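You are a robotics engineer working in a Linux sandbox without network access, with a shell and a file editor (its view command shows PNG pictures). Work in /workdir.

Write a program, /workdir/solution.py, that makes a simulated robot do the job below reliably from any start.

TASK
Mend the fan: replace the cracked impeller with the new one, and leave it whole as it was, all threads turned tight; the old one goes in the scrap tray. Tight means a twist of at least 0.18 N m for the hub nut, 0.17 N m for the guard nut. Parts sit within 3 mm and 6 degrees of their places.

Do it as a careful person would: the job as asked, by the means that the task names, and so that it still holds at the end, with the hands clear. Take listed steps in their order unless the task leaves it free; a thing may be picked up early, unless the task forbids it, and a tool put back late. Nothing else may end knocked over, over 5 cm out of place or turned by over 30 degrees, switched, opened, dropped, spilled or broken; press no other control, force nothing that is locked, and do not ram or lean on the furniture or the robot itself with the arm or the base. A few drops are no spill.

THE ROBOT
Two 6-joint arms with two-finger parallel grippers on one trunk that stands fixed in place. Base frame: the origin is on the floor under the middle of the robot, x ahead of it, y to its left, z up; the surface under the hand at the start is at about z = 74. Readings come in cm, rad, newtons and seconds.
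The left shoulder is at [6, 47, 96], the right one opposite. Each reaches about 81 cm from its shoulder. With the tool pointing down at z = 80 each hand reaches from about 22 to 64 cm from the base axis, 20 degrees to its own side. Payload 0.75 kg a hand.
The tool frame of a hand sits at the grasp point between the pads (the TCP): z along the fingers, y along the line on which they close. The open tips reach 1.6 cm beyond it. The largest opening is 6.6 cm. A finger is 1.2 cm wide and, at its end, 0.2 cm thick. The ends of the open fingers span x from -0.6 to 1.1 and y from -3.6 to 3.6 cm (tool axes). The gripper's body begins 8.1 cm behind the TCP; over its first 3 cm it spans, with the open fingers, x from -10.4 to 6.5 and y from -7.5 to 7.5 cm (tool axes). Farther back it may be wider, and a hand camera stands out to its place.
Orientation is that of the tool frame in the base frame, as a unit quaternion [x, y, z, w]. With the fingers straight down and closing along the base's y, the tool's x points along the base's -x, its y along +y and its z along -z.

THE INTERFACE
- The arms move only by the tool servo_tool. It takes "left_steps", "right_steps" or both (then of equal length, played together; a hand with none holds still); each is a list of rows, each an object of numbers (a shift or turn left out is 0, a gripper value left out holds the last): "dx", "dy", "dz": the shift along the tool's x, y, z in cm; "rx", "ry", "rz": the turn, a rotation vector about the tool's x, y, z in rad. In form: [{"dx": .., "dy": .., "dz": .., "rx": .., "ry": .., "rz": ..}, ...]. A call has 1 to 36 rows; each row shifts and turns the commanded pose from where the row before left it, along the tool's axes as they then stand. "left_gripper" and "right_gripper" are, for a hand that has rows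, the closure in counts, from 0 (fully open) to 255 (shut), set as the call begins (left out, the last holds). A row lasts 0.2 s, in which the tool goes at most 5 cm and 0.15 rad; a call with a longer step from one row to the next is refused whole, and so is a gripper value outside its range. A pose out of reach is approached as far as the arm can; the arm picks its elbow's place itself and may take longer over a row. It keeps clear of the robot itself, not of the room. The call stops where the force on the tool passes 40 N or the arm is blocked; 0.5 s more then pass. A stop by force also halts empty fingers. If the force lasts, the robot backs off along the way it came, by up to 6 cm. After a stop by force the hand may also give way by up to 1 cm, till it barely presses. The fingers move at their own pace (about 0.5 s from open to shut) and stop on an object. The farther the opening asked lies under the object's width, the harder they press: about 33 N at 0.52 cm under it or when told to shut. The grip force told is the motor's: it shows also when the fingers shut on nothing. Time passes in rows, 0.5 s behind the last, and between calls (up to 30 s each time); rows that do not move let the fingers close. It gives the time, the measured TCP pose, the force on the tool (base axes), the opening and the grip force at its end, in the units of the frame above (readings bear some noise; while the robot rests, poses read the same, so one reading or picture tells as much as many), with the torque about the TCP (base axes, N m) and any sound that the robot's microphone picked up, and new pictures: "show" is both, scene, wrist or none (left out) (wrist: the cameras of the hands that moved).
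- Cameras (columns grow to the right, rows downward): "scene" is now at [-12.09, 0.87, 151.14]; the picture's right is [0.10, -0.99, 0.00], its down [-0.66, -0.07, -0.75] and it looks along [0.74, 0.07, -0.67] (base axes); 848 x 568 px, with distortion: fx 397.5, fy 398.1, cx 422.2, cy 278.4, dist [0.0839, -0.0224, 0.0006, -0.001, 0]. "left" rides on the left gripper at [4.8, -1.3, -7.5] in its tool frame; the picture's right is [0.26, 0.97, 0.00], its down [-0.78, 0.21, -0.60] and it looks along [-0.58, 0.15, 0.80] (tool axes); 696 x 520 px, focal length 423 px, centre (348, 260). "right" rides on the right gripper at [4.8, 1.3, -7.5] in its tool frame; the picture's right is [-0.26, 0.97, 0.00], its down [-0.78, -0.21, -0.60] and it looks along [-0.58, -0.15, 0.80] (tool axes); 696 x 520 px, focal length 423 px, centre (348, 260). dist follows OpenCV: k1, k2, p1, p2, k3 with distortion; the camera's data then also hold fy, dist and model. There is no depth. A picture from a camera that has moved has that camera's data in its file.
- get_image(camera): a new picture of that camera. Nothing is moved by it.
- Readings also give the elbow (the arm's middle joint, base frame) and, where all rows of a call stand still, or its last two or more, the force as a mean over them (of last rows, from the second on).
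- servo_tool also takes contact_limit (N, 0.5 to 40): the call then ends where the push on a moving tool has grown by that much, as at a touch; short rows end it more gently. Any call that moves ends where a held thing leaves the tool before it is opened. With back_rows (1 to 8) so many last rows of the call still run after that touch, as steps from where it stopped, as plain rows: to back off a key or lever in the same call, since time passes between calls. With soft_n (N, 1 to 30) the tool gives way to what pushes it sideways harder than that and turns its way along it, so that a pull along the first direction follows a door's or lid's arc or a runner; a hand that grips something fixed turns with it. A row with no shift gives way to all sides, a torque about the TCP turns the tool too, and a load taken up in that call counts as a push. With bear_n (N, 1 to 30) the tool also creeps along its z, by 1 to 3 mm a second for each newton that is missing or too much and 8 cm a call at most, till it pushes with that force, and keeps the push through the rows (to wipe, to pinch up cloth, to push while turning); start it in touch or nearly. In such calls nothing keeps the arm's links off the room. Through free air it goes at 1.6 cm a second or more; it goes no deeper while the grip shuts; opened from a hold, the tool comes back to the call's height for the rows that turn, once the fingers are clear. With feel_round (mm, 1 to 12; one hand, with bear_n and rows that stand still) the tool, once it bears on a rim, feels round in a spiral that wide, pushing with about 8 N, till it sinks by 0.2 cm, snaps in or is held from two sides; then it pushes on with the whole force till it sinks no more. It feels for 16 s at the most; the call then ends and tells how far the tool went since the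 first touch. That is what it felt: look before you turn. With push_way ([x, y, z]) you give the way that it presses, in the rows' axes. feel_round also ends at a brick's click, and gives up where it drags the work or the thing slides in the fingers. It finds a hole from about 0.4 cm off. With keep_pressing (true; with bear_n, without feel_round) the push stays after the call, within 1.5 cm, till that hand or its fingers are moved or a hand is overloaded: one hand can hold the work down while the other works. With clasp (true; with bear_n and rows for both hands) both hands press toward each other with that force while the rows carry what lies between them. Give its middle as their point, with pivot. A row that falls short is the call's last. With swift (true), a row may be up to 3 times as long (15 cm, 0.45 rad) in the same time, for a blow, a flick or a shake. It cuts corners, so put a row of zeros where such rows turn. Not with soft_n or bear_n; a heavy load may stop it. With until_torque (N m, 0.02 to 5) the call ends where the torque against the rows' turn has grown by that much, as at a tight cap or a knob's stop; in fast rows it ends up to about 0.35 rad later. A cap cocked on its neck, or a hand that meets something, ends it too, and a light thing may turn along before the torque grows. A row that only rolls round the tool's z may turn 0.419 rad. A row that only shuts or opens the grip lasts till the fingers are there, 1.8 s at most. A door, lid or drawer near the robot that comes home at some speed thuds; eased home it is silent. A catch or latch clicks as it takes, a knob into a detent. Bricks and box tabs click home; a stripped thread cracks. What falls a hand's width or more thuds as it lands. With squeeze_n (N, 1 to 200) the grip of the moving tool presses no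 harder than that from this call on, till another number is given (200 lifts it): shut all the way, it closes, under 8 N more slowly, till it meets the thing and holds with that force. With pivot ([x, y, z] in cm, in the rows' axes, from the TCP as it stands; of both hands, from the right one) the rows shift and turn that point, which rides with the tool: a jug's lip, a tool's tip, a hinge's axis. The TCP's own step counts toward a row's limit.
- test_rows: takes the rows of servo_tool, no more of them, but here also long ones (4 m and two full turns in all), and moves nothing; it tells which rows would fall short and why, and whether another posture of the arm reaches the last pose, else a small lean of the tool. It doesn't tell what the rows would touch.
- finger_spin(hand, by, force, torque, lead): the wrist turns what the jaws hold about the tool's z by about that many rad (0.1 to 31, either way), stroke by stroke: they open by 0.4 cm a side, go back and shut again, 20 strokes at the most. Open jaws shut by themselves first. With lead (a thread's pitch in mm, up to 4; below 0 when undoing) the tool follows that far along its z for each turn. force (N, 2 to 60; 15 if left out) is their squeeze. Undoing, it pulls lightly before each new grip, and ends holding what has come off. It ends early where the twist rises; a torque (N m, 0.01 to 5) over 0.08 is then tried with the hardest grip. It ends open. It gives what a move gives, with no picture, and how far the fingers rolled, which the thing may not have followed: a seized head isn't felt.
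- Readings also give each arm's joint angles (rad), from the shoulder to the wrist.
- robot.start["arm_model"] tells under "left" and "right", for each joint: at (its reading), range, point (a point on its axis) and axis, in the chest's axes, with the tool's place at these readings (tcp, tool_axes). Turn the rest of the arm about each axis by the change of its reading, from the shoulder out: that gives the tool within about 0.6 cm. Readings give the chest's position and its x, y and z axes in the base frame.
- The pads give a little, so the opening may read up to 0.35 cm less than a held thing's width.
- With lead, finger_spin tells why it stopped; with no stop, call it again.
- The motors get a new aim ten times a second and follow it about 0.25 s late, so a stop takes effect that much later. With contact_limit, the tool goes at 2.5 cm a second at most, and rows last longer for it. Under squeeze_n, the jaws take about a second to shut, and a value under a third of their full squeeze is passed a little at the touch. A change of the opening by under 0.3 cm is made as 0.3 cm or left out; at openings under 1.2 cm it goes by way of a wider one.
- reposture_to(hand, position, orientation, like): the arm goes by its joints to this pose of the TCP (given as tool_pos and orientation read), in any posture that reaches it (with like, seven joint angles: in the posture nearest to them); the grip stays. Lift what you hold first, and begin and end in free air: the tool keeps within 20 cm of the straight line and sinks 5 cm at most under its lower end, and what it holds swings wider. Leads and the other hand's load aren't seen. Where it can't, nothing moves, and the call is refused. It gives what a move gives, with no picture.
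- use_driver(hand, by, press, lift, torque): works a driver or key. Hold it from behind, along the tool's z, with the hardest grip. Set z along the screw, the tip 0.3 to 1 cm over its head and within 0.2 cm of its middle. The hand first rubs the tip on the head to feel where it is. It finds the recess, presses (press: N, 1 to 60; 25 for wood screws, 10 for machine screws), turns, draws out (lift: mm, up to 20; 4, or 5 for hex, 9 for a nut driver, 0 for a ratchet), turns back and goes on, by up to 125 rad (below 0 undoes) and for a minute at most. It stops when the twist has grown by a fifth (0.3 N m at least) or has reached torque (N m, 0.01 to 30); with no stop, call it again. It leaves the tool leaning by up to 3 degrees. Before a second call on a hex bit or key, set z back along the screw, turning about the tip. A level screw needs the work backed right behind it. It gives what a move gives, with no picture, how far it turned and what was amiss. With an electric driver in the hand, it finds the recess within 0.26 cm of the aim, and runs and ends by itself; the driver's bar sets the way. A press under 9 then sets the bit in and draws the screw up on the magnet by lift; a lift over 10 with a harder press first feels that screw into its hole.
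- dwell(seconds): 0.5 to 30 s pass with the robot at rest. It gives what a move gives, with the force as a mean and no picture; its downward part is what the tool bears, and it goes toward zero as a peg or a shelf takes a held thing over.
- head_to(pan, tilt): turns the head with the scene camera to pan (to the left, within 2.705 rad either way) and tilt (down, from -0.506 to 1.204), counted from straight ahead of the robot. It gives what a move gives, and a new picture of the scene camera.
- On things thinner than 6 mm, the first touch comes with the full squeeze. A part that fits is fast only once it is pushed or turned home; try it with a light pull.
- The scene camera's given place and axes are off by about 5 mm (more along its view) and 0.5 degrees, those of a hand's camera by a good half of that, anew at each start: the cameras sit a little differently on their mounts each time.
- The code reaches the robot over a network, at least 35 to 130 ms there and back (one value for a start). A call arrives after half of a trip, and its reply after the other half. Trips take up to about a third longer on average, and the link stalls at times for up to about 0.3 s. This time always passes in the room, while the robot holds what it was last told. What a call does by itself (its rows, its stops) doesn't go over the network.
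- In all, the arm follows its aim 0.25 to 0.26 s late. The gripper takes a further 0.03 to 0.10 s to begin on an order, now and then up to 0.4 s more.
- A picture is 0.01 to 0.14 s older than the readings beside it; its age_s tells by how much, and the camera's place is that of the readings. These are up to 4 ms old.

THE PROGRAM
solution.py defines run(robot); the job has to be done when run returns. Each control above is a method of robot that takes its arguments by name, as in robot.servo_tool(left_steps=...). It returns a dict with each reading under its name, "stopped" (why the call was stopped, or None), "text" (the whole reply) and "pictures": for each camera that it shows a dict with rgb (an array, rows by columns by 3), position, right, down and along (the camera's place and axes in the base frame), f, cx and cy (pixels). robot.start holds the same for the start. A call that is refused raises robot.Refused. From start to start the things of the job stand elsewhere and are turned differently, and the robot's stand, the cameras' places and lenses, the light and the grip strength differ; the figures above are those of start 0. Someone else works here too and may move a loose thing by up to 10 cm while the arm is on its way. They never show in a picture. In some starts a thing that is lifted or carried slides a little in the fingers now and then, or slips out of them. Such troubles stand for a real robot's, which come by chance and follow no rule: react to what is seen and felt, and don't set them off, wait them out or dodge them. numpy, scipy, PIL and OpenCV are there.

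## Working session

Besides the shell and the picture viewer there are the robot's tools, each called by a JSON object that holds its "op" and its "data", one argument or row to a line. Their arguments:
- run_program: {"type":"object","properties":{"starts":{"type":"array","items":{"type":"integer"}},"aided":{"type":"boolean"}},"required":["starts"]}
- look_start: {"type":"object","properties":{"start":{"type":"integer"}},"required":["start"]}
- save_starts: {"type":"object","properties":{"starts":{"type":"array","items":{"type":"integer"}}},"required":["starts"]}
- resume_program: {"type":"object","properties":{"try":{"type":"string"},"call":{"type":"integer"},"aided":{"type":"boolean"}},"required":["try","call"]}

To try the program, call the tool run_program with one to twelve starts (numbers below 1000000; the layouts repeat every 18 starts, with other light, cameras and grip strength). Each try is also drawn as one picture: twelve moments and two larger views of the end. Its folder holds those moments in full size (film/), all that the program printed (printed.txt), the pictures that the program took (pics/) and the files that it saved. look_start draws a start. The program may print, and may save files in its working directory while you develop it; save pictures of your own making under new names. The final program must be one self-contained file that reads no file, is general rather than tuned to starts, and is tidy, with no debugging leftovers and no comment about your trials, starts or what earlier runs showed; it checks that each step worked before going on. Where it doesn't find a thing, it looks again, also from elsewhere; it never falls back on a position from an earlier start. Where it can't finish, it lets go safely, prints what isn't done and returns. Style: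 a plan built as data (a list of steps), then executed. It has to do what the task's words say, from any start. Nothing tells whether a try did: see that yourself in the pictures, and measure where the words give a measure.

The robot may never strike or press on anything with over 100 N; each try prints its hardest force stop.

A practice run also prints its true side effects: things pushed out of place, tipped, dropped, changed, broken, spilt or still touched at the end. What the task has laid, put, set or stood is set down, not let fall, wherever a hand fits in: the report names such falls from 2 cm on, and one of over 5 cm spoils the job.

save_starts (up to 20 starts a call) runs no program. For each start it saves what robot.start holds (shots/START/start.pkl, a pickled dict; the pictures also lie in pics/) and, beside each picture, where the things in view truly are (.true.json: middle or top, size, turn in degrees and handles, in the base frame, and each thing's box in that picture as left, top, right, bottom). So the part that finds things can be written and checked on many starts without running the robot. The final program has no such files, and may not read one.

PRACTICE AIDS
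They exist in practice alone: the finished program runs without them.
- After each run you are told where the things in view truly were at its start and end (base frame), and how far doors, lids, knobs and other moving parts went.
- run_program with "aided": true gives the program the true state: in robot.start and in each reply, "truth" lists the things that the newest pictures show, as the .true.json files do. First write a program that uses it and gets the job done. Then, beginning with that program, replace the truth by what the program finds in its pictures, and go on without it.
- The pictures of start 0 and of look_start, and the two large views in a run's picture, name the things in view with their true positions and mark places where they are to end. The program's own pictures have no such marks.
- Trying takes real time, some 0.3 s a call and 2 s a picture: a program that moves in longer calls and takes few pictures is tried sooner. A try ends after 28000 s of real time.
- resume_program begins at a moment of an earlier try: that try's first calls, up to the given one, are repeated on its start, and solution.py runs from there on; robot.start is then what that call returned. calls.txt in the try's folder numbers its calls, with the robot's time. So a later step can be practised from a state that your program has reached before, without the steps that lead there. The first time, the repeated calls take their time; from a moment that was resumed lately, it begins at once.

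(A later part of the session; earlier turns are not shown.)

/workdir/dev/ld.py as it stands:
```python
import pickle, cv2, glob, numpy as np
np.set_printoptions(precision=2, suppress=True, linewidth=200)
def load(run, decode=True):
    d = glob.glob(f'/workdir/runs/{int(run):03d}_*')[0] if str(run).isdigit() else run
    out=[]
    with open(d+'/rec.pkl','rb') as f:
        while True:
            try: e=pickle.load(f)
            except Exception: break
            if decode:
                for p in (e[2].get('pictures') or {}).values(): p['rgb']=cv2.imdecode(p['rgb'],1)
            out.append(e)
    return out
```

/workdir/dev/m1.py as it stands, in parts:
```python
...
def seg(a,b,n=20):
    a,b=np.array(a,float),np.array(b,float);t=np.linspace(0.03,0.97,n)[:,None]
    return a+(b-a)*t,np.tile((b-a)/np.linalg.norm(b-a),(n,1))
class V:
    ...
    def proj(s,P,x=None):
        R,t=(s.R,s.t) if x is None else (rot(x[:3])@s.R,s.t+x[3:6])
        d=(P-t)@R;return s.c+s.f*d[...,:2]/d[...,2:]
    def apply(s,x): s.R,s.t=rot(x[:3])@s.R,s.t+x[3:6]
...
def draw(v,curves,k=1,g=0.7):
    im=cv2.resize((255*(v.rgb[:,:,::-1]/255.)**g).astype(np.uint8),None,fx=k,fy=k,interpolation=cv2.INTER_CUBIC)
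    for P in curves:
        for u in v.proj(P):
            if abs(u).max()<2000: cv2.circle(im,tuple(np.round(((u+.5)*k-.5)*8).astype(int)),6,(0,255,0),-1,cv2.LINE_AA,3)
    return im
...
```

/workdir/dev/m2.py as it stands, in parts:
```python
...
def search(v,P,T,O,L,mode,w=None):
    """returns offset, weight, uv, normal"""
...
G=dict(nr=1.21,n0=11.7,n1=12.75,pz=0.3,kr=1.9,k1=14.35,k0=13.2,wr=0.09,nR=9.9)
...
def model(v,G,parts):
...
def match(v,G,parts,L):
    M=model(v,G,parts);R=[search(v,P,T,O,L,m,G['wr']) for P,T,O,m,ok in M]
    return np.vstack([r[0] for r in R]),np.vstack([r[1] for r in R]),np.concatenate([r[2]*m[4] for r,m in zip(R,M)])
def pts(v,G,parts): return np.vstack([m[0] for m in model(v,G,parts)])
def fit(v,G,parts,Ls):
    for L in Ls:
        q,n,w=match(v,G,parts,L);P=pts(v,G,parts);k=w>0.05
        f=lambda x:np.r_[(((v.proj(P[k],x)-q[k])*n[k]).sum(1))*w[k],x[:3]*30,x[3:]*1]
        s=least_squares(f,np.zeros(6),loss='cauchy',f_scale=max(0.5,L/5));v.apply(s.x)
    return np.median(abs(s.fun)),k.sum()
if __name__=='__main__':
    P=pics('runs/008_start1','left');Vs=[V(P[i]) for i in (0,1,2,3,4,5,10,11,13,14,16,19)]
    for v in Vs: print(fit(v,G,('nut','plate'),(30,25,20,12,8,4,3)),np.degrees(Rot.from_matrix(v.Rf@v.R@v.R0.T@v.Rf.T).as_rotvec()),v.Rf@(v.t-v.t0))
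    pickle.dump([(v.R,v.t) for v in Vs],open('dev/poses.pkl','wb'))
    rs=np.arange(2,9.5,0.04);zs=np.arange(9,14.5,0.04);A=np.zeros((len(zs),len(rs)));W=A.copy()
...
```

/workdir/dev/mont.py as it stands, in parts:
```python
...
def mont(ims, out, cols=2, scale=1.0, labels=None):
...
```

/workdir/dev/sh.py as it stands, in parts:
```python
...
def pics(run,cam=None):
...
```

View /workdir/v/a.png

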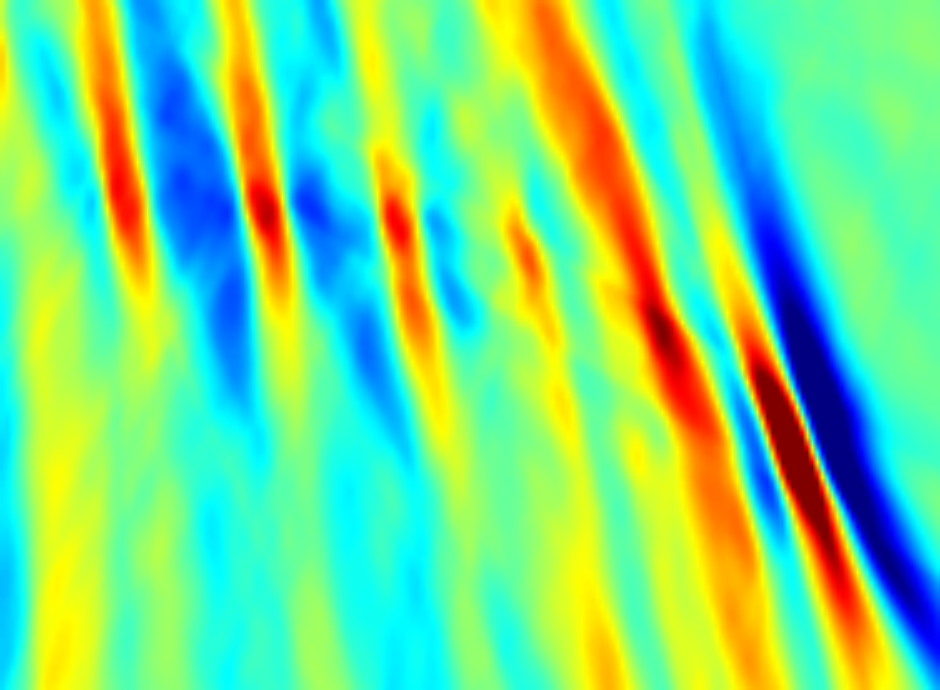

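```bash
cd /workdir; cat > dev/m3.py <<'EOF'
from m2 import *
for i,(r,z) in enumerate([(2.95,13),(4.1,12.8),(5.2,12.6),(6.2,12.35),(7.28,11.8),(8.32,10.85)]): G['r%d'%i]=r;G['z%d'%i]=z
ALL=('nut','plate','ring')
def bundle(Vs,G,keys,L,parts=ALL):
    M=[match(v,G,parts,L) for v in Vs];nk=len(keys)
    def res(v,m,g,x):
        q,n,w=m;return ((v.proj(pts(v,g,parts),x)-q)*n).sum(1)*w
    H=np.zeros((nk+6*len(Vs),)*2);b=np.zeros(len(H));rr=[]
    for i,(v,m) in enumerate(zip(Vs,M)):
        r=res(v,m,G,np.zeros(6));Jm=[]
        for k in keys: g=dict(G);g[k]+=1e-4;Jm.append((res(v,m,g,np.zeros(6))-r)/1e-4)
        for k in range(6): Jm.append((res(v,m,G,np.eye(6)[k]*1e-5)-r)/1e-5)
        Jm=np.array(Jm).T;w=1/(1+(r/max(0.4,L/5))**2);ix=np.r_[:nk,nk+6*i:nk+6*i+6]
        H[np.ix_(ix,ix)]+=Jm.T@(Jm*w[:,None]);b[ix]+=Jm.T@(r*w);rr.append(np.median(abs(r[m[2]>0.3])))
    x=-np.linalg.solve(H+np.eye(len(H))*0.5,b)
    for k,d in zip(keys,x): G[k]+=d
    for i,v in enumerate(Vs): v.apply(x[nk+6*i:nk+6*i+6])
    return np.array(rr)
def rep(v): return '%s %s'%(np.degrees(Rot.from_matrix(v.Rf@v.R@v.R0.T@v.Rf.T).as_rotvec()),v.Rf@((v.t+v.R@np.array([0,-1.9,8.8]))-(v.t0+v.R0@np.array([0,-1.9,8.8]))))
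if __name__=='__main__':
    P=pics('runs/008_start1','left');idx=(0,1,2,3,4,5,6,7,8,10,11,12,13,14,16,17,19,20);Vs=[V(P[i]) for i in idx]
    for v in Vs:
        v.apply(np.r_[v.Rf.T@np.radians([-0.3,1.0,2.1]),v.Rf.T@[0.35,0.25,0]])
        fit(v,G,('nut','plate'),(15,10,6));fit(v,G,ALL,(6,4,4))
    keys=['nr','n0','pz']+['r%d'%i for i in range(6)]+['z%d'%i for i in range(6)]
    for L in (6,6,5,5,4,4,4,3,3,3,3,3,2,2,2): rr=bundle(Vs,G,keys,L)
    print({k:round(float(x),3) for k,x in G.items()})
    for i,v,r in zip(idx,Vs,rr): print(i,v.p['tag'],'%.2f'%r,rep(v))
    pickle.dump((G,[(v.R,v.t) for v in Vs],idx),open('dev/poses.pkl','wb'))
    mont([draw(Vs[i],[m[0][m[4]] for m in model(Vs[i],G,ALL)],1.3)[:560] for i in (5,7,9,17)],'v/a.png',2)
EOF
python3 dev/m3.py
```

```text
{'nr': 1.227, 'n0': 11.697, 'n1': 12.75, 'pz': 0.649, 'kr': 1.9, 'k1': 14.35, 'k0': 13.2, 'wr': 0.09, 'nR': 9.9, 'r0': 2.976, 'z0': 12.95, 'r1': 4.099, 'z1': 12.853, 'r2': 5.175, 'z2': 12.808, 'r3': 6.268, 'z3': 12.478, 'r4': 7.406, 'z4': 11.853, 'r5': 8.43, 'z5': 10.678}
0 top 0.38 [-0.81  0.97  1.91] [0.15 0.41 0.01]
1 top 0.41 [-0.62  0.65  2.04] [-0.04  0.49  0.07]
2 top 0.42 [-0.42  0.57  1.94] [-0.16  0.4   0.12]
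3 top 0.41 [-0.72  1.03  1.95] [0.15 0.46 0.1 ]
4 top 0.51 [-0.22  1.38  2.09] [0.21 0.06 0.04]
5 top 0.43 [-0.32  0.91  1.84] [0.32 0.39 0.14]
6 top 0.42 [-0.85  1.16  2.49] [ 0.23  0.36 -0.08]
7 nut 0.35 [-0.76  1.48  2.22] [ 0.38  0.32 -0.13]
8 nut 0.37 [-1.97  0.49  1.96] [-0.    0.58  0.13]
10 nut 0.50 [-0.6   1.32  2.52] [ 0.18  0.21 -0.02]
11 nut 0.38 [-0.28  0.26  2.32] [-0.11  0.26  0.2 ]
12 nut 0.50 [-0.55  1.28  2.47] [ 0.19  0.18 -0.02]
13 nut 0.50 [-0.22  1.73  2.42] [ 0.51  0.25 -0.06]
14 nut 0.48 [-0.08  1.01  2.4 ] [ 0.21  0.41 -0.05]
16 side 0.53 [-1.37  1.65  1.61] [ 0.38 -0.13  0.17]
17 side 0.60 [-1.52  1.43  1.58] [ 0.5  -0.22  0.15]
19 side 0.45 [-0.78  1.7   2.09] [0.12 0.33 0.02]
20 side 0.65 [-0.38  1.23  2.39] [ 0.03  0.42 -0.06]
```

View /workdir/v/a.png

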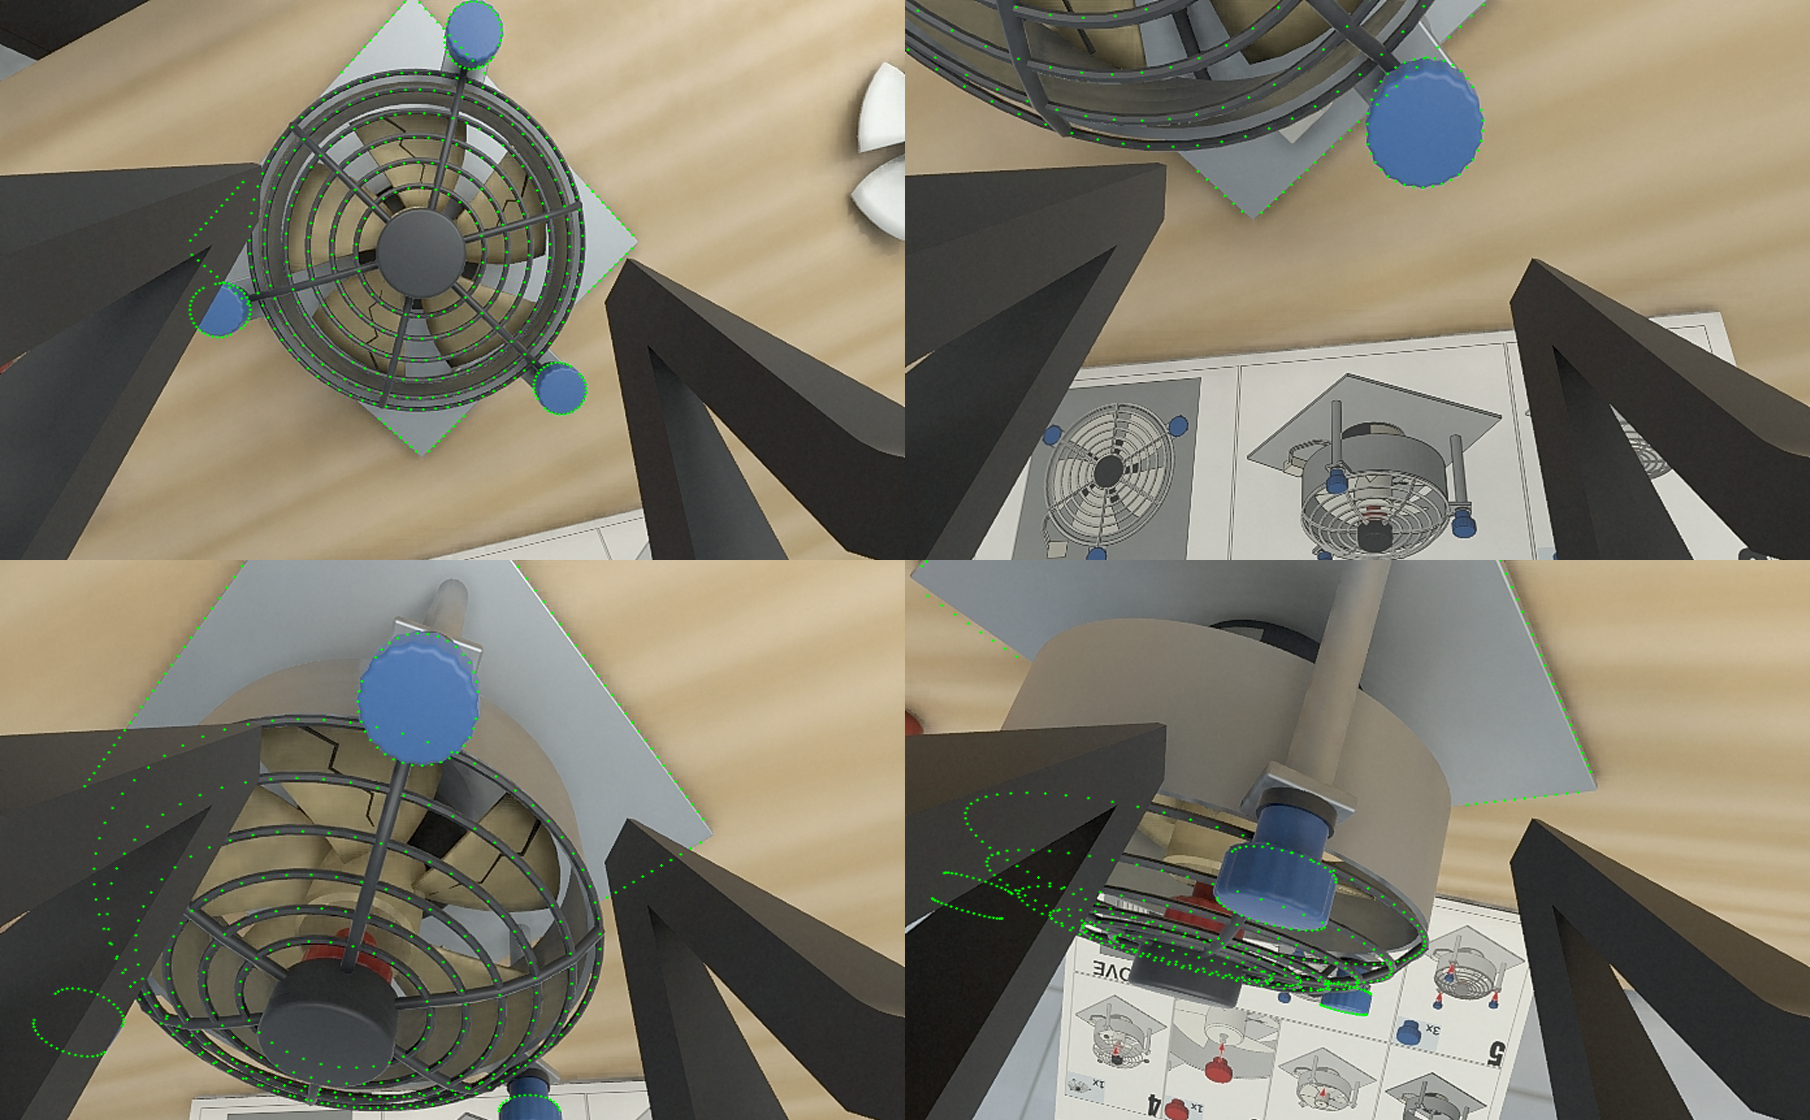

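```bash
cd /workdir
cat > dev/f1.py <<'EOF'
from m1 import *
def tool_cam(E):
    S=E[0][2]
    return S
def corners(rgb):
    g=cv2.GaussianBlur(rgb.astype(np.float32),(0,0),0.7);v=g[...,0]
    m=(v<0.5*np.median(v[:100])).astype(np.uint8)
    c=[x for x in cv2.findContours(m,cv2.RETR_EXTERNAL,cv2.CHAIN_APPROX_NONE)[0] if cv2.contourArea(x)>8000]
    return [cv2.approxPolyDP(x,1.5,True)[:,0] for x in c]
if __name__=='__main__':
    Ts=[]
    for s in range(18):
        d=pickle.load(open(f'shots/{s}/start.pkl','rb'))
        for side in ('left','right'):
            m=d['arm_model'][side];R=np.array(m['tool_axes']).T;R=Rot.from_quat(d[side+'_orientation']).as_matrix();c=d['pictures'][side]
            Ts.append(np.r_[R.T@(c['position']-d[side+'_tool_pos']),R.T@c['right'],R.T@c['down'],R.T@c['along'],c['f']])
    np.set_printoptions(precision=4)
    for k in (0,1): print(np.mean(Ts[k::2],0),np.std(Ts[k::2],0))
    for st in (1,9):
      for p in pics(f'runs/008_start{st}','left'):
        if 'fingers' in p['tag']:
            print(p['tag'],[[tuple(map(int,u)) for u in c if 100<u[1]<400 and 5<u[0]<690] for c in corners(p['rgb'])])
EOF
python3 dev/f1.py; python3 dev/sh.py runs/008_start9 0,2,3,5 -t fingers -n 2 -c 60,520,0,696 -s 1 -g 0.5
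```

```text
[  4.8262  -1.2723  -7.457    0.2562   0.9666   0.0003  -0.7757   0.2058  -0.5966  -0.5768   0.1527   0.8025 423.2   ] [0.0581 0.0645 0.016  0.001  0.0003 0.0009 0.0007 0.001  0.001  0.001  0.0011 0.0008 0.    ]
[  4.8204   1.2869  -7.3939  -0.2561   0.9666   0.      -0.7757  -0.2055  -0.5967  -0.5768  -0.1528   0.8024 423.2   ] [0.078  0.0674 0.0206 0.0012 0.0003 0.0014 0.0007 0.0012 0.0009 0.001  0.0014 0.0006 0.    ]
fingers 6.59 [[(482, 199), (465, 232), (470, 264), (461, 271), (457, 279), (458, 283), (461, 284), (471, 274), (473, 275), (478, 304), (475, 305), (460, 299), (458, 302), (430, 307), (425, 320), (425, 331), (428, 341), (429, 318), (433, 308), (473, 306), (478, 307), (480, 310), (542, 312), (555, 323), (610, 267), (607, 263), (612, 253), (587, 254), (490, 201)], [(26, 128), (25, 133), (17, 271), (19, 272), (188, 186), (193, 185), (201, 203), (196, 187), (192, 183), (198, 169), (200, 127), (194, 125), (115, 129), (106, 127), (106, 122), (109, 119), (112, 120), (111, 116), (117, 113), (115, 111), (116, 108), (120, 110), (121, 114), (125, 111), (122, 108), (125, 104), (131, 107), (131, 102), (134, 106), (142, 102)]]
fingers 4.99 [[(452, 191), (436, 224), (446, 301), (444, 303), (435, 303), (425, 308), (422, 319), (422, 334), (426, 347), (425, 322), (428, 308), (445, 304), (447, 306), (601, 275), (598, 272), (608, 251), (589, 251), (576, 260), (539, 240), (533, 234), (520, 229)], [(20, 127), (21, 138), (19, 140), (22, 143), (21, 152), (30, 318), (233, 178), (237, 136), (224, 135), (178, 140), (170, 139), (166, 141), (76, 148), (75, 146), (79, 145), (81, 141), (83, 144), (83, 141), (77, 134), (80, 131), (83, 134), (86, 130), (89, 132), (90, 124), (94, 120), (99, 120), (100, 116), (105, 115), (107, 112), (111, 114), (109, 113), (111, 107), (114, 111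), (117, 107), (121, 108), (118, 103), (119, 101), (127, 101), (125, 104)]]
fingers 3.59 [[(424, 184), (409, 218), (493, 337), (495, 336), (680, 337), (596, 286), (592, 282), (607, 255), (605, 250), (586, 252), (576, 261), (572, 270), (521, 240), (540, 231), (528, 232), (518, 237), (511, 235)], [(18, 115), (19, 134), (21, 135), (23, 150), (21, 171), (24, 173), (262, 188), (269, 145), (259, 143), (182, 154), (177, 153), (174, 147), (176, 153), (173, 155), (40, 171), (40, 169), (56, 166), (52, 156), (55, 155), (55, 159), (57, 159), (54, 154), (57, 150), (60, 156), (62, 155), (60, 154), (63, 153), (68, 142), (65, 141), (70, 136), (68, 135), (72, 132), (73, 134), (75, 131), (74, 126), (79, 122), (86, 124), (87, 121), (83, 122), (83, 119), (90, 119), (90, 115), (94, 117), (106, 110), (108, 111), (106, 104), (108, 103), (110, 108), (112, 106), (111, 101)]]
fingers 2.42 [[(399, 178), (386, 212), (487, 383), (488, 380), (498, 396), (642, 329), (589, 295), (588, 293), (609, 253), (586, 255), (563, 278), (512, 246), (528, 238), (542, 234), (541, 232), (515, 237), (506, 242), (408, 181)], [(295, 151), (286, 150), (185, 168), (172, 141), (182, 168), (179, 170), (81, 186), (43, 195), (287, 195)], [(19, 114), (23, 138), (23, 170), (21, 177), (23, 177), (22, 186), (27, 189), (33, 188), (29, 188), (30, 180), (32, 181), (35, 177), (33, 172), (37, 172), (42, 167), (45, 159), (49, 160), (50, 156), (58, 152), (59, 156), (59, 153), (65, 147), (69, 147), (66, 143), (71, 137), (73, 139), (74, 133), (80, 131), (83, 128), (83, 124), (86, 122), (92, 122), (93, 124), (95, 120), (111, 114), (111, 111), (115, 108), (119, 111), (121, 102), (125, 101), (128, 103), (133, 103)]]
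fingers 1.21 [[(374, 172), (362, 208), (599, 319), (588, 313), (581, 306), (609, 252), (586, 254), (572, 271), (566, 273), (565, 278), (559, 281), (555, 289), (500, 252), (512, 244), (542, 234), (542, 232), (514, 237), (491, 246), (380, 173)], [(20, 118), (24, 156), (22, 171), (25, 174), (23, 178), (25, 184), (28, 185), (312, 201), (322, 158), (317, 156), (197, 185), (188, 185), (187, 187), (137, 198), (105, 208), (28, 187), (29, 179), (31, 178), (33, 181), (35, 179), (34, 176), (31, 177), (31, 174), (35, 170), (38, 171), (35, 169), (36, 164), (48, 161), (50, 153), (54, 154), (52, 156), (59, 151), (64, 153), (61, 149), (71, 137), (74, 137), (74, 133), (78, 130), (76, 127), (78, 124), (79, 128), (81, 123), (86, 122), (89, 118), (88, 123), (90, 124), (99, 117), (105, 116), (109, 110), (113, 111), (115, 109), (112, 106), (117, 104), (117, 107), (119, 101)]]
fingers 0.00 [[(330, 303), (330, 394), (672, 340), (655, 328), (631, 318), (583, 312), (579, 309), (609, 251), (586, 253), (571, 271), (565, 273), (563, 280), (561, 281), (560, 279), (551, 302), (552, 304), (545, 306), (485, 261), (491, 255), (509, 245), (543, 232), (528, 233), (505, 239), (486, 248), (477, 255), (349, 164), (200, 211), (175, 222), (112, 205), (92, 206), (78, 211), (54, 228), (41, 242), (22, 267)], [(22, 132), (24, 152), (22, 168), (24, 170), (24, 177), (20, 188), (25, 189), (31, 181), (28, 179), (29, 175), (37, 168), (37, 165), (43, 166), (43, 164), (39, 163), (40, 161), (49, 160), (48, 156), (53, 152), (55, 154), (62, 151), (61, 146), (67, 148), (66, 141), (71, 139), (67, 138), (68, 134), (72, 133), (78, 126), (81, 128), (82, 122), (88, 123), (86, 120), (89, 118), (94, 119), (100, 115), (104, 117), (104, 114), (108, 114), (107, 112), (112, 109), (111, 106), (116, 107), (116, 103)]]
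fingers 6.60 [[(606, 270), (601, 269), (510, 217), (499, 214), (482, 246), (512, 392), (583, 367), (583, 363), (590, 355), (646, 291)], [(214, 126), (202, 130), (182, 128), (182, 144), (178, 147), (136, 349), (141, 344), (144, 334), (222, 178), (223, 143), (216, 139)]]
fingers 4.99 [[(598, 279), (477, 208), (469, 206), (453, 240), (562, 387), (573, 376), (638, 301)], [(258, 152), (253, 151), (215, 157), (212, 153), (212, 147), (216, 139), (215, 126), (199, 130), (181, 128), (183, 161), (180, 164), (253, 195), (259, 158)]]
fingers 3.60 [[(290, 160), (285, 159), (186, 180), (178, 184), (148, 189), (27, 219), (13, 220), (282, 203)], [(591, 288), (451, 202), (442, 199), (427, 235), (553, 398), (629, 310)]]
fingers 2.39 [[(317, 167), (310, 166), (230, 188), (83, 233), (15, 215), (308, 205)], [(585, 296), (578, 294), (430, 198), (418, 193), (405, 224), (405, 238), (681, 357), (661, 347), (621, 319)]]
fingers 1.21 [[(342, 173), (337, 172), (186, 227), (144, 245), (92, 231), (71, 233), (53, 241), (24, 264), (304, 326)], [(576, 306), (570, 304), (401, 189), (394, 187), (381, 225), (642, 349), (624, 340), (610, 329)]]
fingers 0.00 [[(564, 321), (370, 180), (365, 180), (252, 236), (214, 258), (178, 249), (166, 253), (152, 265), (136, 284), (109, 334), (106, 337), (98, 336), (104, 337), (106, 342), (87, 389), (681, 354), (664, 348), (602, 340)]]
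```

View /workdir/v/a.png

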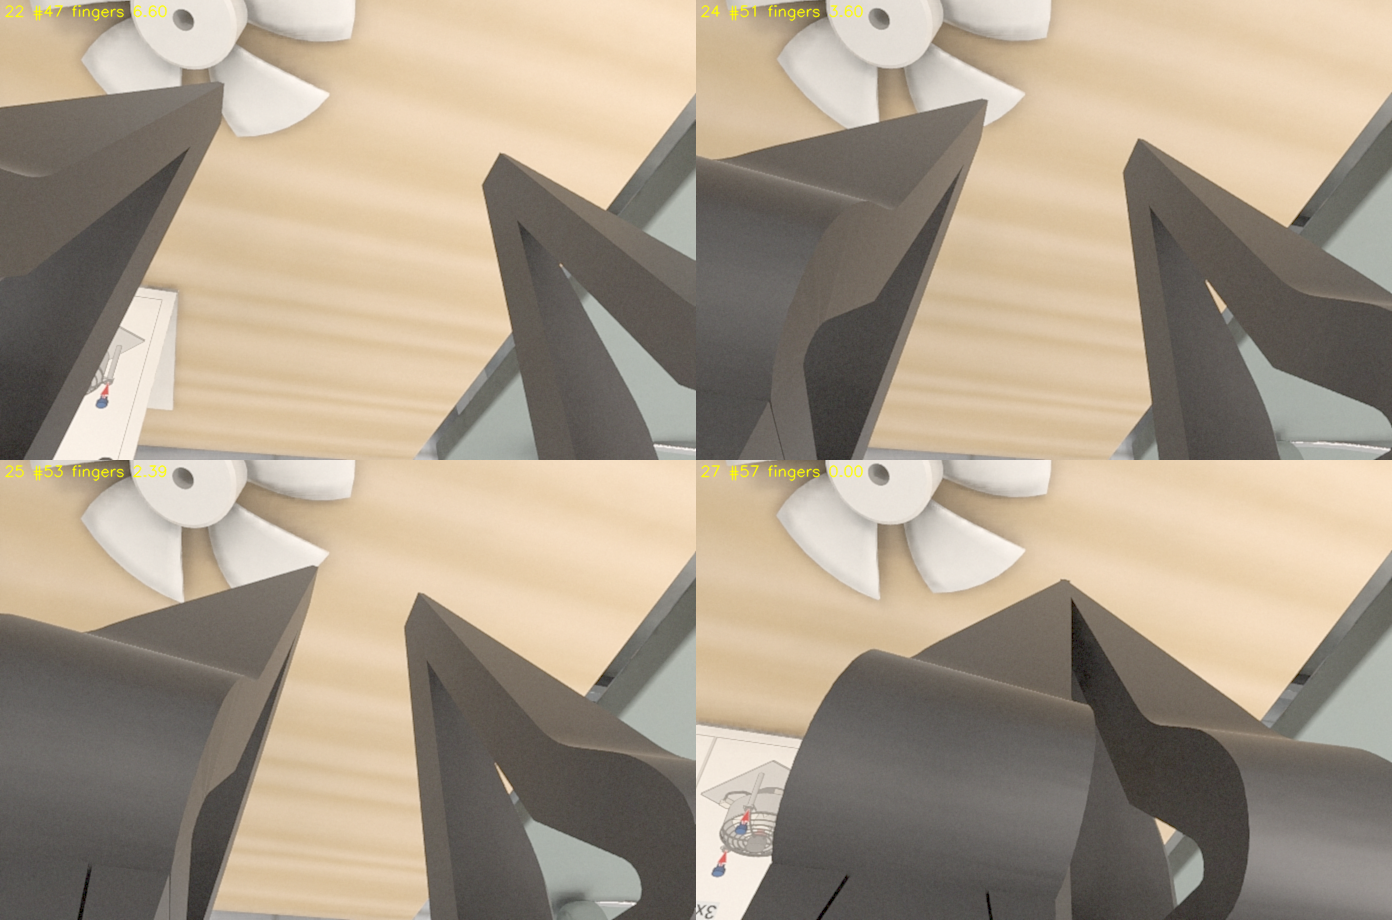

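```bash
cd /workdir; cat > dev/f2.py <<'EOF'
from m1 import *
from m2 import search
import m2
m2.fingers=lambda v:np.zeros((520,696),np.uint8)
RC=np.array([[0.2562,0.9666,0],[-0.7757,0.2056,-0.5966],[-0.5768,0.1528,0.8025]]).T
class TV(V):
    def __init__(s,p,w):
        s.rgb=p['rgb'];s.f=p['f'];s.c=np.array([p['cx'],p['cy']])-0.5;s.w=w
        s.R=Rot.from_matrix(RC).as_matrix();s.t=np.array([4.826,-1.272,-7.457])
        s.img=cv2.GaussianBlur(np.sqrt(s.rgb.astype(np.float32)+4),(0,0),0.8)
F=dict(xf=0.6,xb=-0.6,z=1.6,y0=0.0,sb=0.0,t=0.15,so=0.4,sf=0.4,sbl=0.,sol=0.4,xfl=0.6,xbl=-0.6)
def fmodel(v,F):
    out=[]
    for s in(-1,1):
        k='l' if s<0 else ''
        y=s*(v.w/2+F['y0']);f=np.array([F['xf'+k],y,F['z']]);b=np.array([F['xb'+k],y,F['z']]);o=f+[0,s*F['t'],0]
        out+=[seg(f+(b-f)*.1,b+(f-b)*.1,12),seg(b+[0,0,-.1],b+np.array([-F['sb'+k],0,-1])*2,25),seg(o,o+np.array([F['sf'],s*F['so'+k],-1])*2,25)]
    return np.vstack([o[0] for o in out]),np.vstack([o[1] for o in out])
if __name__=='__main__':
    # hand-read corners, start 1
    C={6.59:[(200,127),(198,169),(483,199),(465,232)],4.99:[(237,136),(233,178),(452,191),(436,224)],3.59:[(269,145),(262,188),(424,184),(409,218)],2.42:[(295,151),(287,195),(399,178),(386,212)]}
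    p=[p for p in pics('runs/008_start1','left') if 'fingers' in p['tag']];v=TV(p[0],6.59)
    for k in range(4):
        s=-1 if k<2 else 1
        r=least_squares(lambda x:np.concatenate([v.proj(x+[0,s*w/2,0])-c[k] for w,c in C.items()]),[0,0,1.6]);print(r.x,abs(r.fun).max())
    Vs=[TV(x,float(x['tag'].split()[1])) for x in p[:4]]
    mont([draw(v,[fmodel(v,F)[0]],1.5)[150:500,150:900] for v in Vs],'v/a.png',2)
EOF
python3 dev/f2.py
```

```text
[ 0.96 -0.25  1.58] 0.5991168632980646
[-0.08 -0.23  1.52] 2.672566263959027
[ 1.   -0.25  1.39] 0.4930221905367489
[ 0.02 -0.24  1.46] 0.8195101875996045
```

View /workdir/v/a.png

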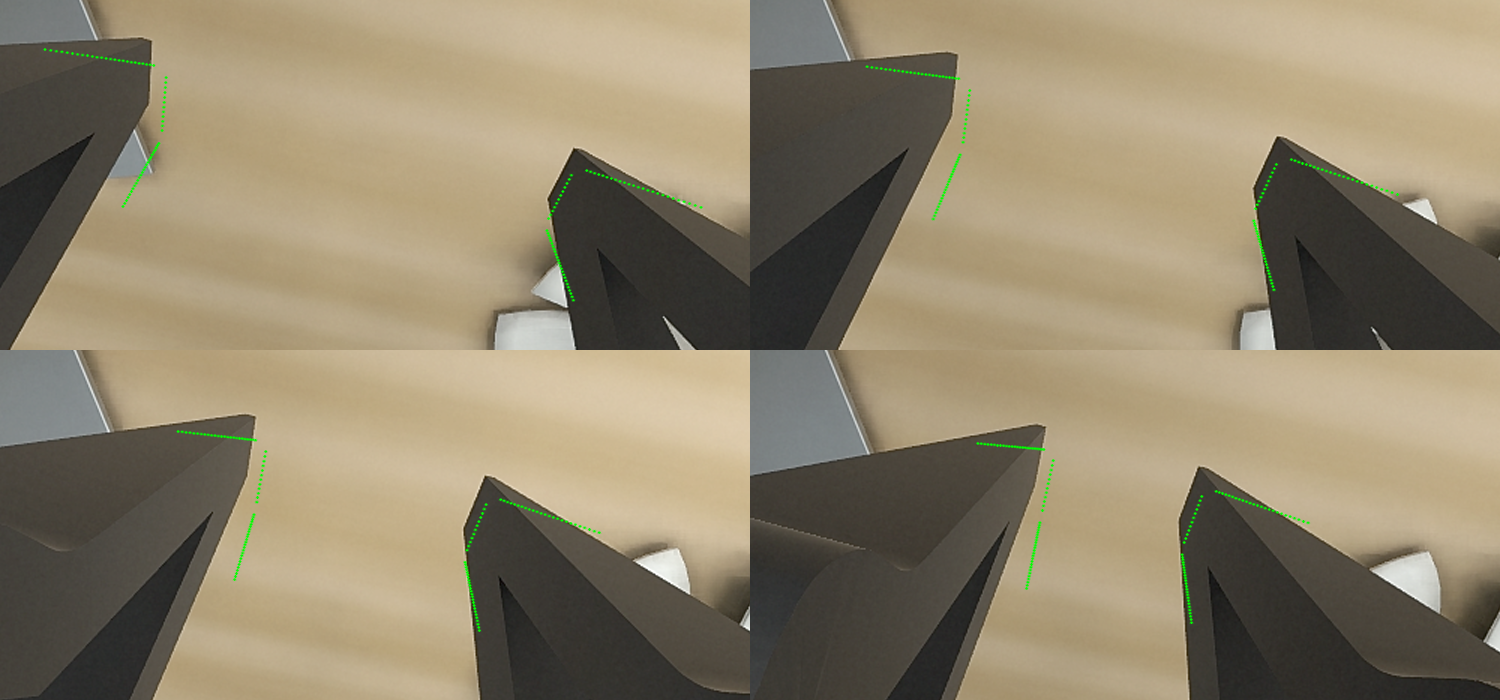

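```bash
cd /workdir; cat > dev/f3.py <<'EOF'
from f2 import *
import f2
F=dict(xf=0.75,xb=-0.25,z=1.5,y0=0.0,sb=0.15,t=0.12,so=0.3,sf=0.3,sbl=0.15,sol=0.3,xfl=0.75,xbl=-0.25,sfl=0.3)
def fmodel(v,F):
    out=[]
    for s in(-1,1):
        k='l' if s*v.sg<0 else ''
        y=s*(v.w/2+F['y0']);f=np.array([F['xf'+k],y,F['z']]);b=np.array([F['xb'+k],y,F['z']]);o=f+[0,s*F['t'],0]
        out+=[seg(f+(b-f)*.1,b+(f-b)*.1,16),seg(b+np.array([-F['sb'+k],0,-1])*.1,b+np.array([-F['sb'+k],0,-1])*2.5,25),seg(o+np.array([F['sf'+k],s*F['so'+k],-1])*.1,o+np.array([F['sf'+k],s*F['so'+k],-1])*2.5,25)]
    return np.vstack([o[0] for o in out]),np.vstack([o[1] for o in out])
groups=[]
for s in range(18):
    d=pickle.load(open(f'shots/{s}/start.pkl','rb'))
    for side in ('left','right'):
        g=[TV(d['pictures'][side],6.6)]
        if side=='left' and s in (1,8,9,12): g+=[TV(x,float(x['tag'].split()[1])) for x in pics(f'runs/008_start{s}','left') if 'fingers' in x['tag']][:4]
        for v in g:
            v.sg=1 if side=='left' else -1
            if side=='right': v.t=np.array([4.826,1.272,-7.457]);v.R=Rot.from_matrix((RC*np.array([[1],[-1],[1]]))*[-1,1,1]).as_matrix()
        groups.append(g)
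def grid(g):
    v=g[0];best=[]
    gr=np.hypot(*np.gradient(cv2.GaussianBlur(v.img[...,0],(0,0),2.0)));gr=np.minimum(gr,0.4)
    P=fmodel(v,F)[0]
    for dx in np.arange(-.7,.71,.05):
      for dy in np.arange(-.7,.71,.05):
        for dz in np.arange(-.5,.51,.125):
            u=v.proj(P-[dx,dy,dz]);best.append((ndi.map_coordinates(gr,u.T[::-1],order=1).sum(),dx,dy,dz))
    return np.array(max(best)[1:])
def step(groups,keys,L):
    nk=len(keys);H=np.zeros((nk+6*len(groups),)*2);b=np.zeros(len(H));rr=[]
    for i,g in enumerate(groups):
        ix=np.r_[:nk,nk+6*i:nk+6*i+6]
        for v in g:
            q,n,w=search(v,*fmodel(v,F),None,L,'edge')
            res=lambda f,x:((v.proj(fmodel(v,f)[0],x)-q)*n).sum(1)*w
            r=res(F,np.zeros(6));Jm=[]
            for k in keys: f=dict(F);f[k]+=1e-4;Jm.append((res(f,np.zeros(6))-r)/1e-4)
            for k in range(6): Jm.append((res(F,np.eye(6)[k]*1e-5)-r)/1e-5)
            Jm=np.array(Jm).T;ww=1/(1+(r/max(0.3,L/5))**2)
            H[np.ix_(ix,ix)]+=Jm.T@(Jm*ww[:,None]);b[ix]+=Jm.T@(r*ww)
        rr.append(np.median(abs(r)))
        pw=np.r_[[1/0.005**2]*3,[1/0.25**2]*3]*0.5;H[ix[nk:],ix[nk:]]+=pw;b[ix[nk:]]+=pw*X[i]
    x=-np.linalg.solve(H+np.eye(len(H))*1e-3,b)
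    for k,d in zip(keys,x): F[k]+=d
    for i,g in enumerate(groups):
        X[i]+=x[nk+6*i:nk+6*i+6]
        for v in g: v.apply(x[nk+6*i:nk+6*i+6])
    return np.array(rr)
X=np.zeros((len(groups),6))
import os
use=groups
for i,g in enumerate(groups):
    X[i,3:]=grid(g)
    for v in g: v.apply(X[i])
keys=['xf','xb','z','y0','sb','t','so','sf','sbl','sol','xfl','xbl','sfl']
for L in (10,10,8,8,6,6,4,4,3,3,2,2,2): rr=step(groups,keys,L)
print({k:round(float(x),3) for k,x in F.items()});print(rr)
print(np.c_[np.degrees(X[:,:3]),X[:,3:]][:12]);print(X[0::2].mean(0),X[1::2].mean(0),X.std(0))
mont([draw(v,[fmodel(v,F)[0]],1.2)[100:420,100:750] for v in groups[2][1::3]+groups[3]+groups[10]],'v/a.png',2)
EOF
python3 dev/f3.py
```

```text
{'xf': 0.721, 'xb': -0.304, 'z': 1.826, 'y0': 0.031, 'sb': 0.205, 't': 0.058, 'so': 0.41, 'sf': 0.209, 'sbl': 0.082, 'sol': 0.447, 'xfl': 0.752, 'xbl': -0.301, 'sfl': 0.196}
[0.09 0.05 0.52 0.1  0.14 0.05 0.1  0.12 0.2  0.1  0.15 0.09 0.14 0.05 0.23 0.2  0.41 0.07 0.42 0.08 0.11 0.1  0.09 0.07 0.45 0.1  0.13 0.07 0.09 0.1  0.08 0.09 0.13 0.07 0.11 0.08]
[[-0.06 -0.18  0.25 -0.09 -0.03 -0.08]
 [ 0.1   0.08  0.09  0.01 -0.1  -0.07]
 [ 0.14 -0.04 -0.14 -0.22  0.22  0.17]
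 [ 0.37 -0.34 -0.09 -0.1  -0.16  0.2 ]
 [ 0.36  0.07 -0.23  0.01 -0.19 -0.18]
 [ 0.13 -0.34  0.13 -0.   -0.06 -0.6 ]
 [-0.   -0.01  0.09 -0.19  0.11  0.33]
 [-0.5  -0.1  -0.24  0.03  0.09  0.39]
 [ 0.01  0.13 -0.09  0.4   0.01 -0.14]
 [-0.11  0.13 -0.29  0.1   0.06  0.04]
 [ 0.02 -0.12 -0.08 -0.24  0.09  0.07]
 [-0.3  -0.04 -0.39 -0.37  0.12 -0.14]]
[0.   0.   0.   0.03 0.   0.07] [-0.   -0.   -0.   -0.03 -0.02 -0.07] [0.   0.   0.   0.25 0.13 0.3 ]
```

View /workdir/v/a.png

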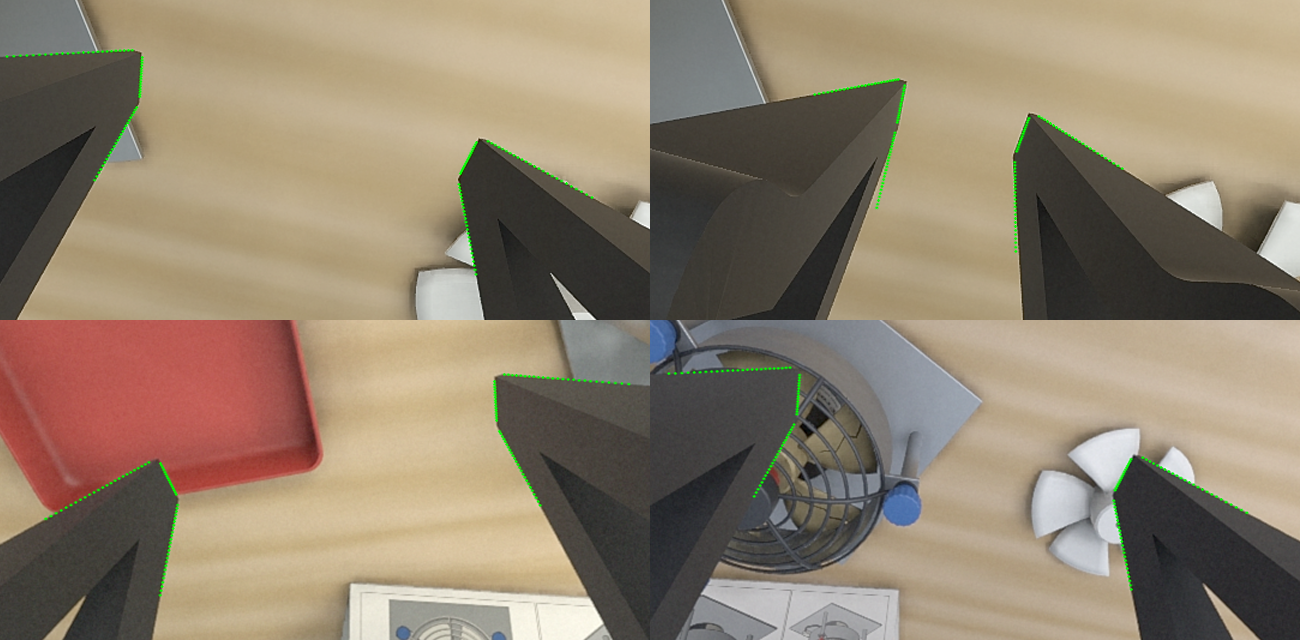

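```bash
cd /workdir; python3 - <<'EOF'
s=open('dev/f3.py').read()
a=s.index("F=dict(");b=s.index("groups=[]")
s=s[:a]+'''F=dict(xf=0.74,xb=-0.3,z=1.6,y0=0.0,sb=0.15,yb=0.0,t=0.06,so=0.42,sf=0.2,zb=1.6)
def fmodel(v,F):
    out=[]
    for s in(-1,1):
        y=s*(v.w/2+F['y0']);f=np.array([F['xf'],y,F['z']]);b=np.array([F['xb'],y,F['zb']]);o=f+[0,s*F['t'],0]
        db=np.array([-F['sb'],s*F['yb'],-1]);do=np.array([F['sf'],s*F['so'],-1])
        out+=[seg(f+(b-f)*.1,b+(f-b)*.1,16),seg(b+db*.1,b+db*2.0,25),seg(o+do*.1,o+do*2.0,25)]
    return np.vstack([o[0] for o in out]),np.vstack([o[1] for o in out])
'''+s[b:]
s=s.replace("keys=['xf','xb','z','y0','sb','t','so','sf','sbl','sol','xfl','xbl','sfl']","keys=list(F)")
s=s.replace("if 'fingers' in x['tag']][:4]","if 'fingers' in x['tag']][:4]*2")
s=s.replace("groups[2][1::3]","groups[2][1:5:3]")
open('dev/f3.py','w').write(s)
EOF
python3 dev/f3.py
```

```text
{'xf': 0.727, 'xb': -0.251, 'z': 1.755, 'y0': -0.008, 'sb': 0.343, 'yb': 0.092, 't': 0.213, 'so': 0.419, 'sf': 0.207, 'zb': 1.756}
[0.08 0.06 0.36 0.07 0.1  0.06 0.08 0.08 0.2  0.11 0.13 0.09 0.09 0.05 0.12 0.11 0.13 0.07 0.17 0.06 0.07 0.06 0.06 0.07 0.6  0.06 0.14 0.05 0.11 0.07 0.06 0.09 0.14 0.04 0.16 0.05]
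[[-0.16 -0.18  0.11 -0.11 -0.05 -0.04]
 [ 0.01  0.06  0.14 -0.   -0.13 -0.03]
 [ 0.14 -0.02 -0.04 -0.12  0.13  0.11]
 [ 0.18 -0.31 -0.09 -0.12 -0.21  0.23]
 [ 0.25  0.1  -0.37 -0.01 -0.21 -0.13]
 [ 0.09 -0.3   0.21 -0.02 -0.07 -0.56]
 [ 0.07  0.02  0.04 -0.21  0.14  0.37]
 [-0.27 -0.06 -0.02  0.01  0.14  0.44]
 [-0.05  0.11 -0.21  0.39  0.   -0.1 ]
 [ 0.03  0.09 -0.12  0.09  0.09  0.08]
 [ 0.04 -0.07 -0.17 -0.26  0.1   0.11]
 [-0.11 -0.05 -0.21 -0.39  0.15 -0.09]]
[ 0.    0.   -0.    0.05 -0.02  0.03] [-0.   -0.    0.   -0.05 -0.02 -0.03] [0.   0.   0.   0.24 0.15 0.26]
```

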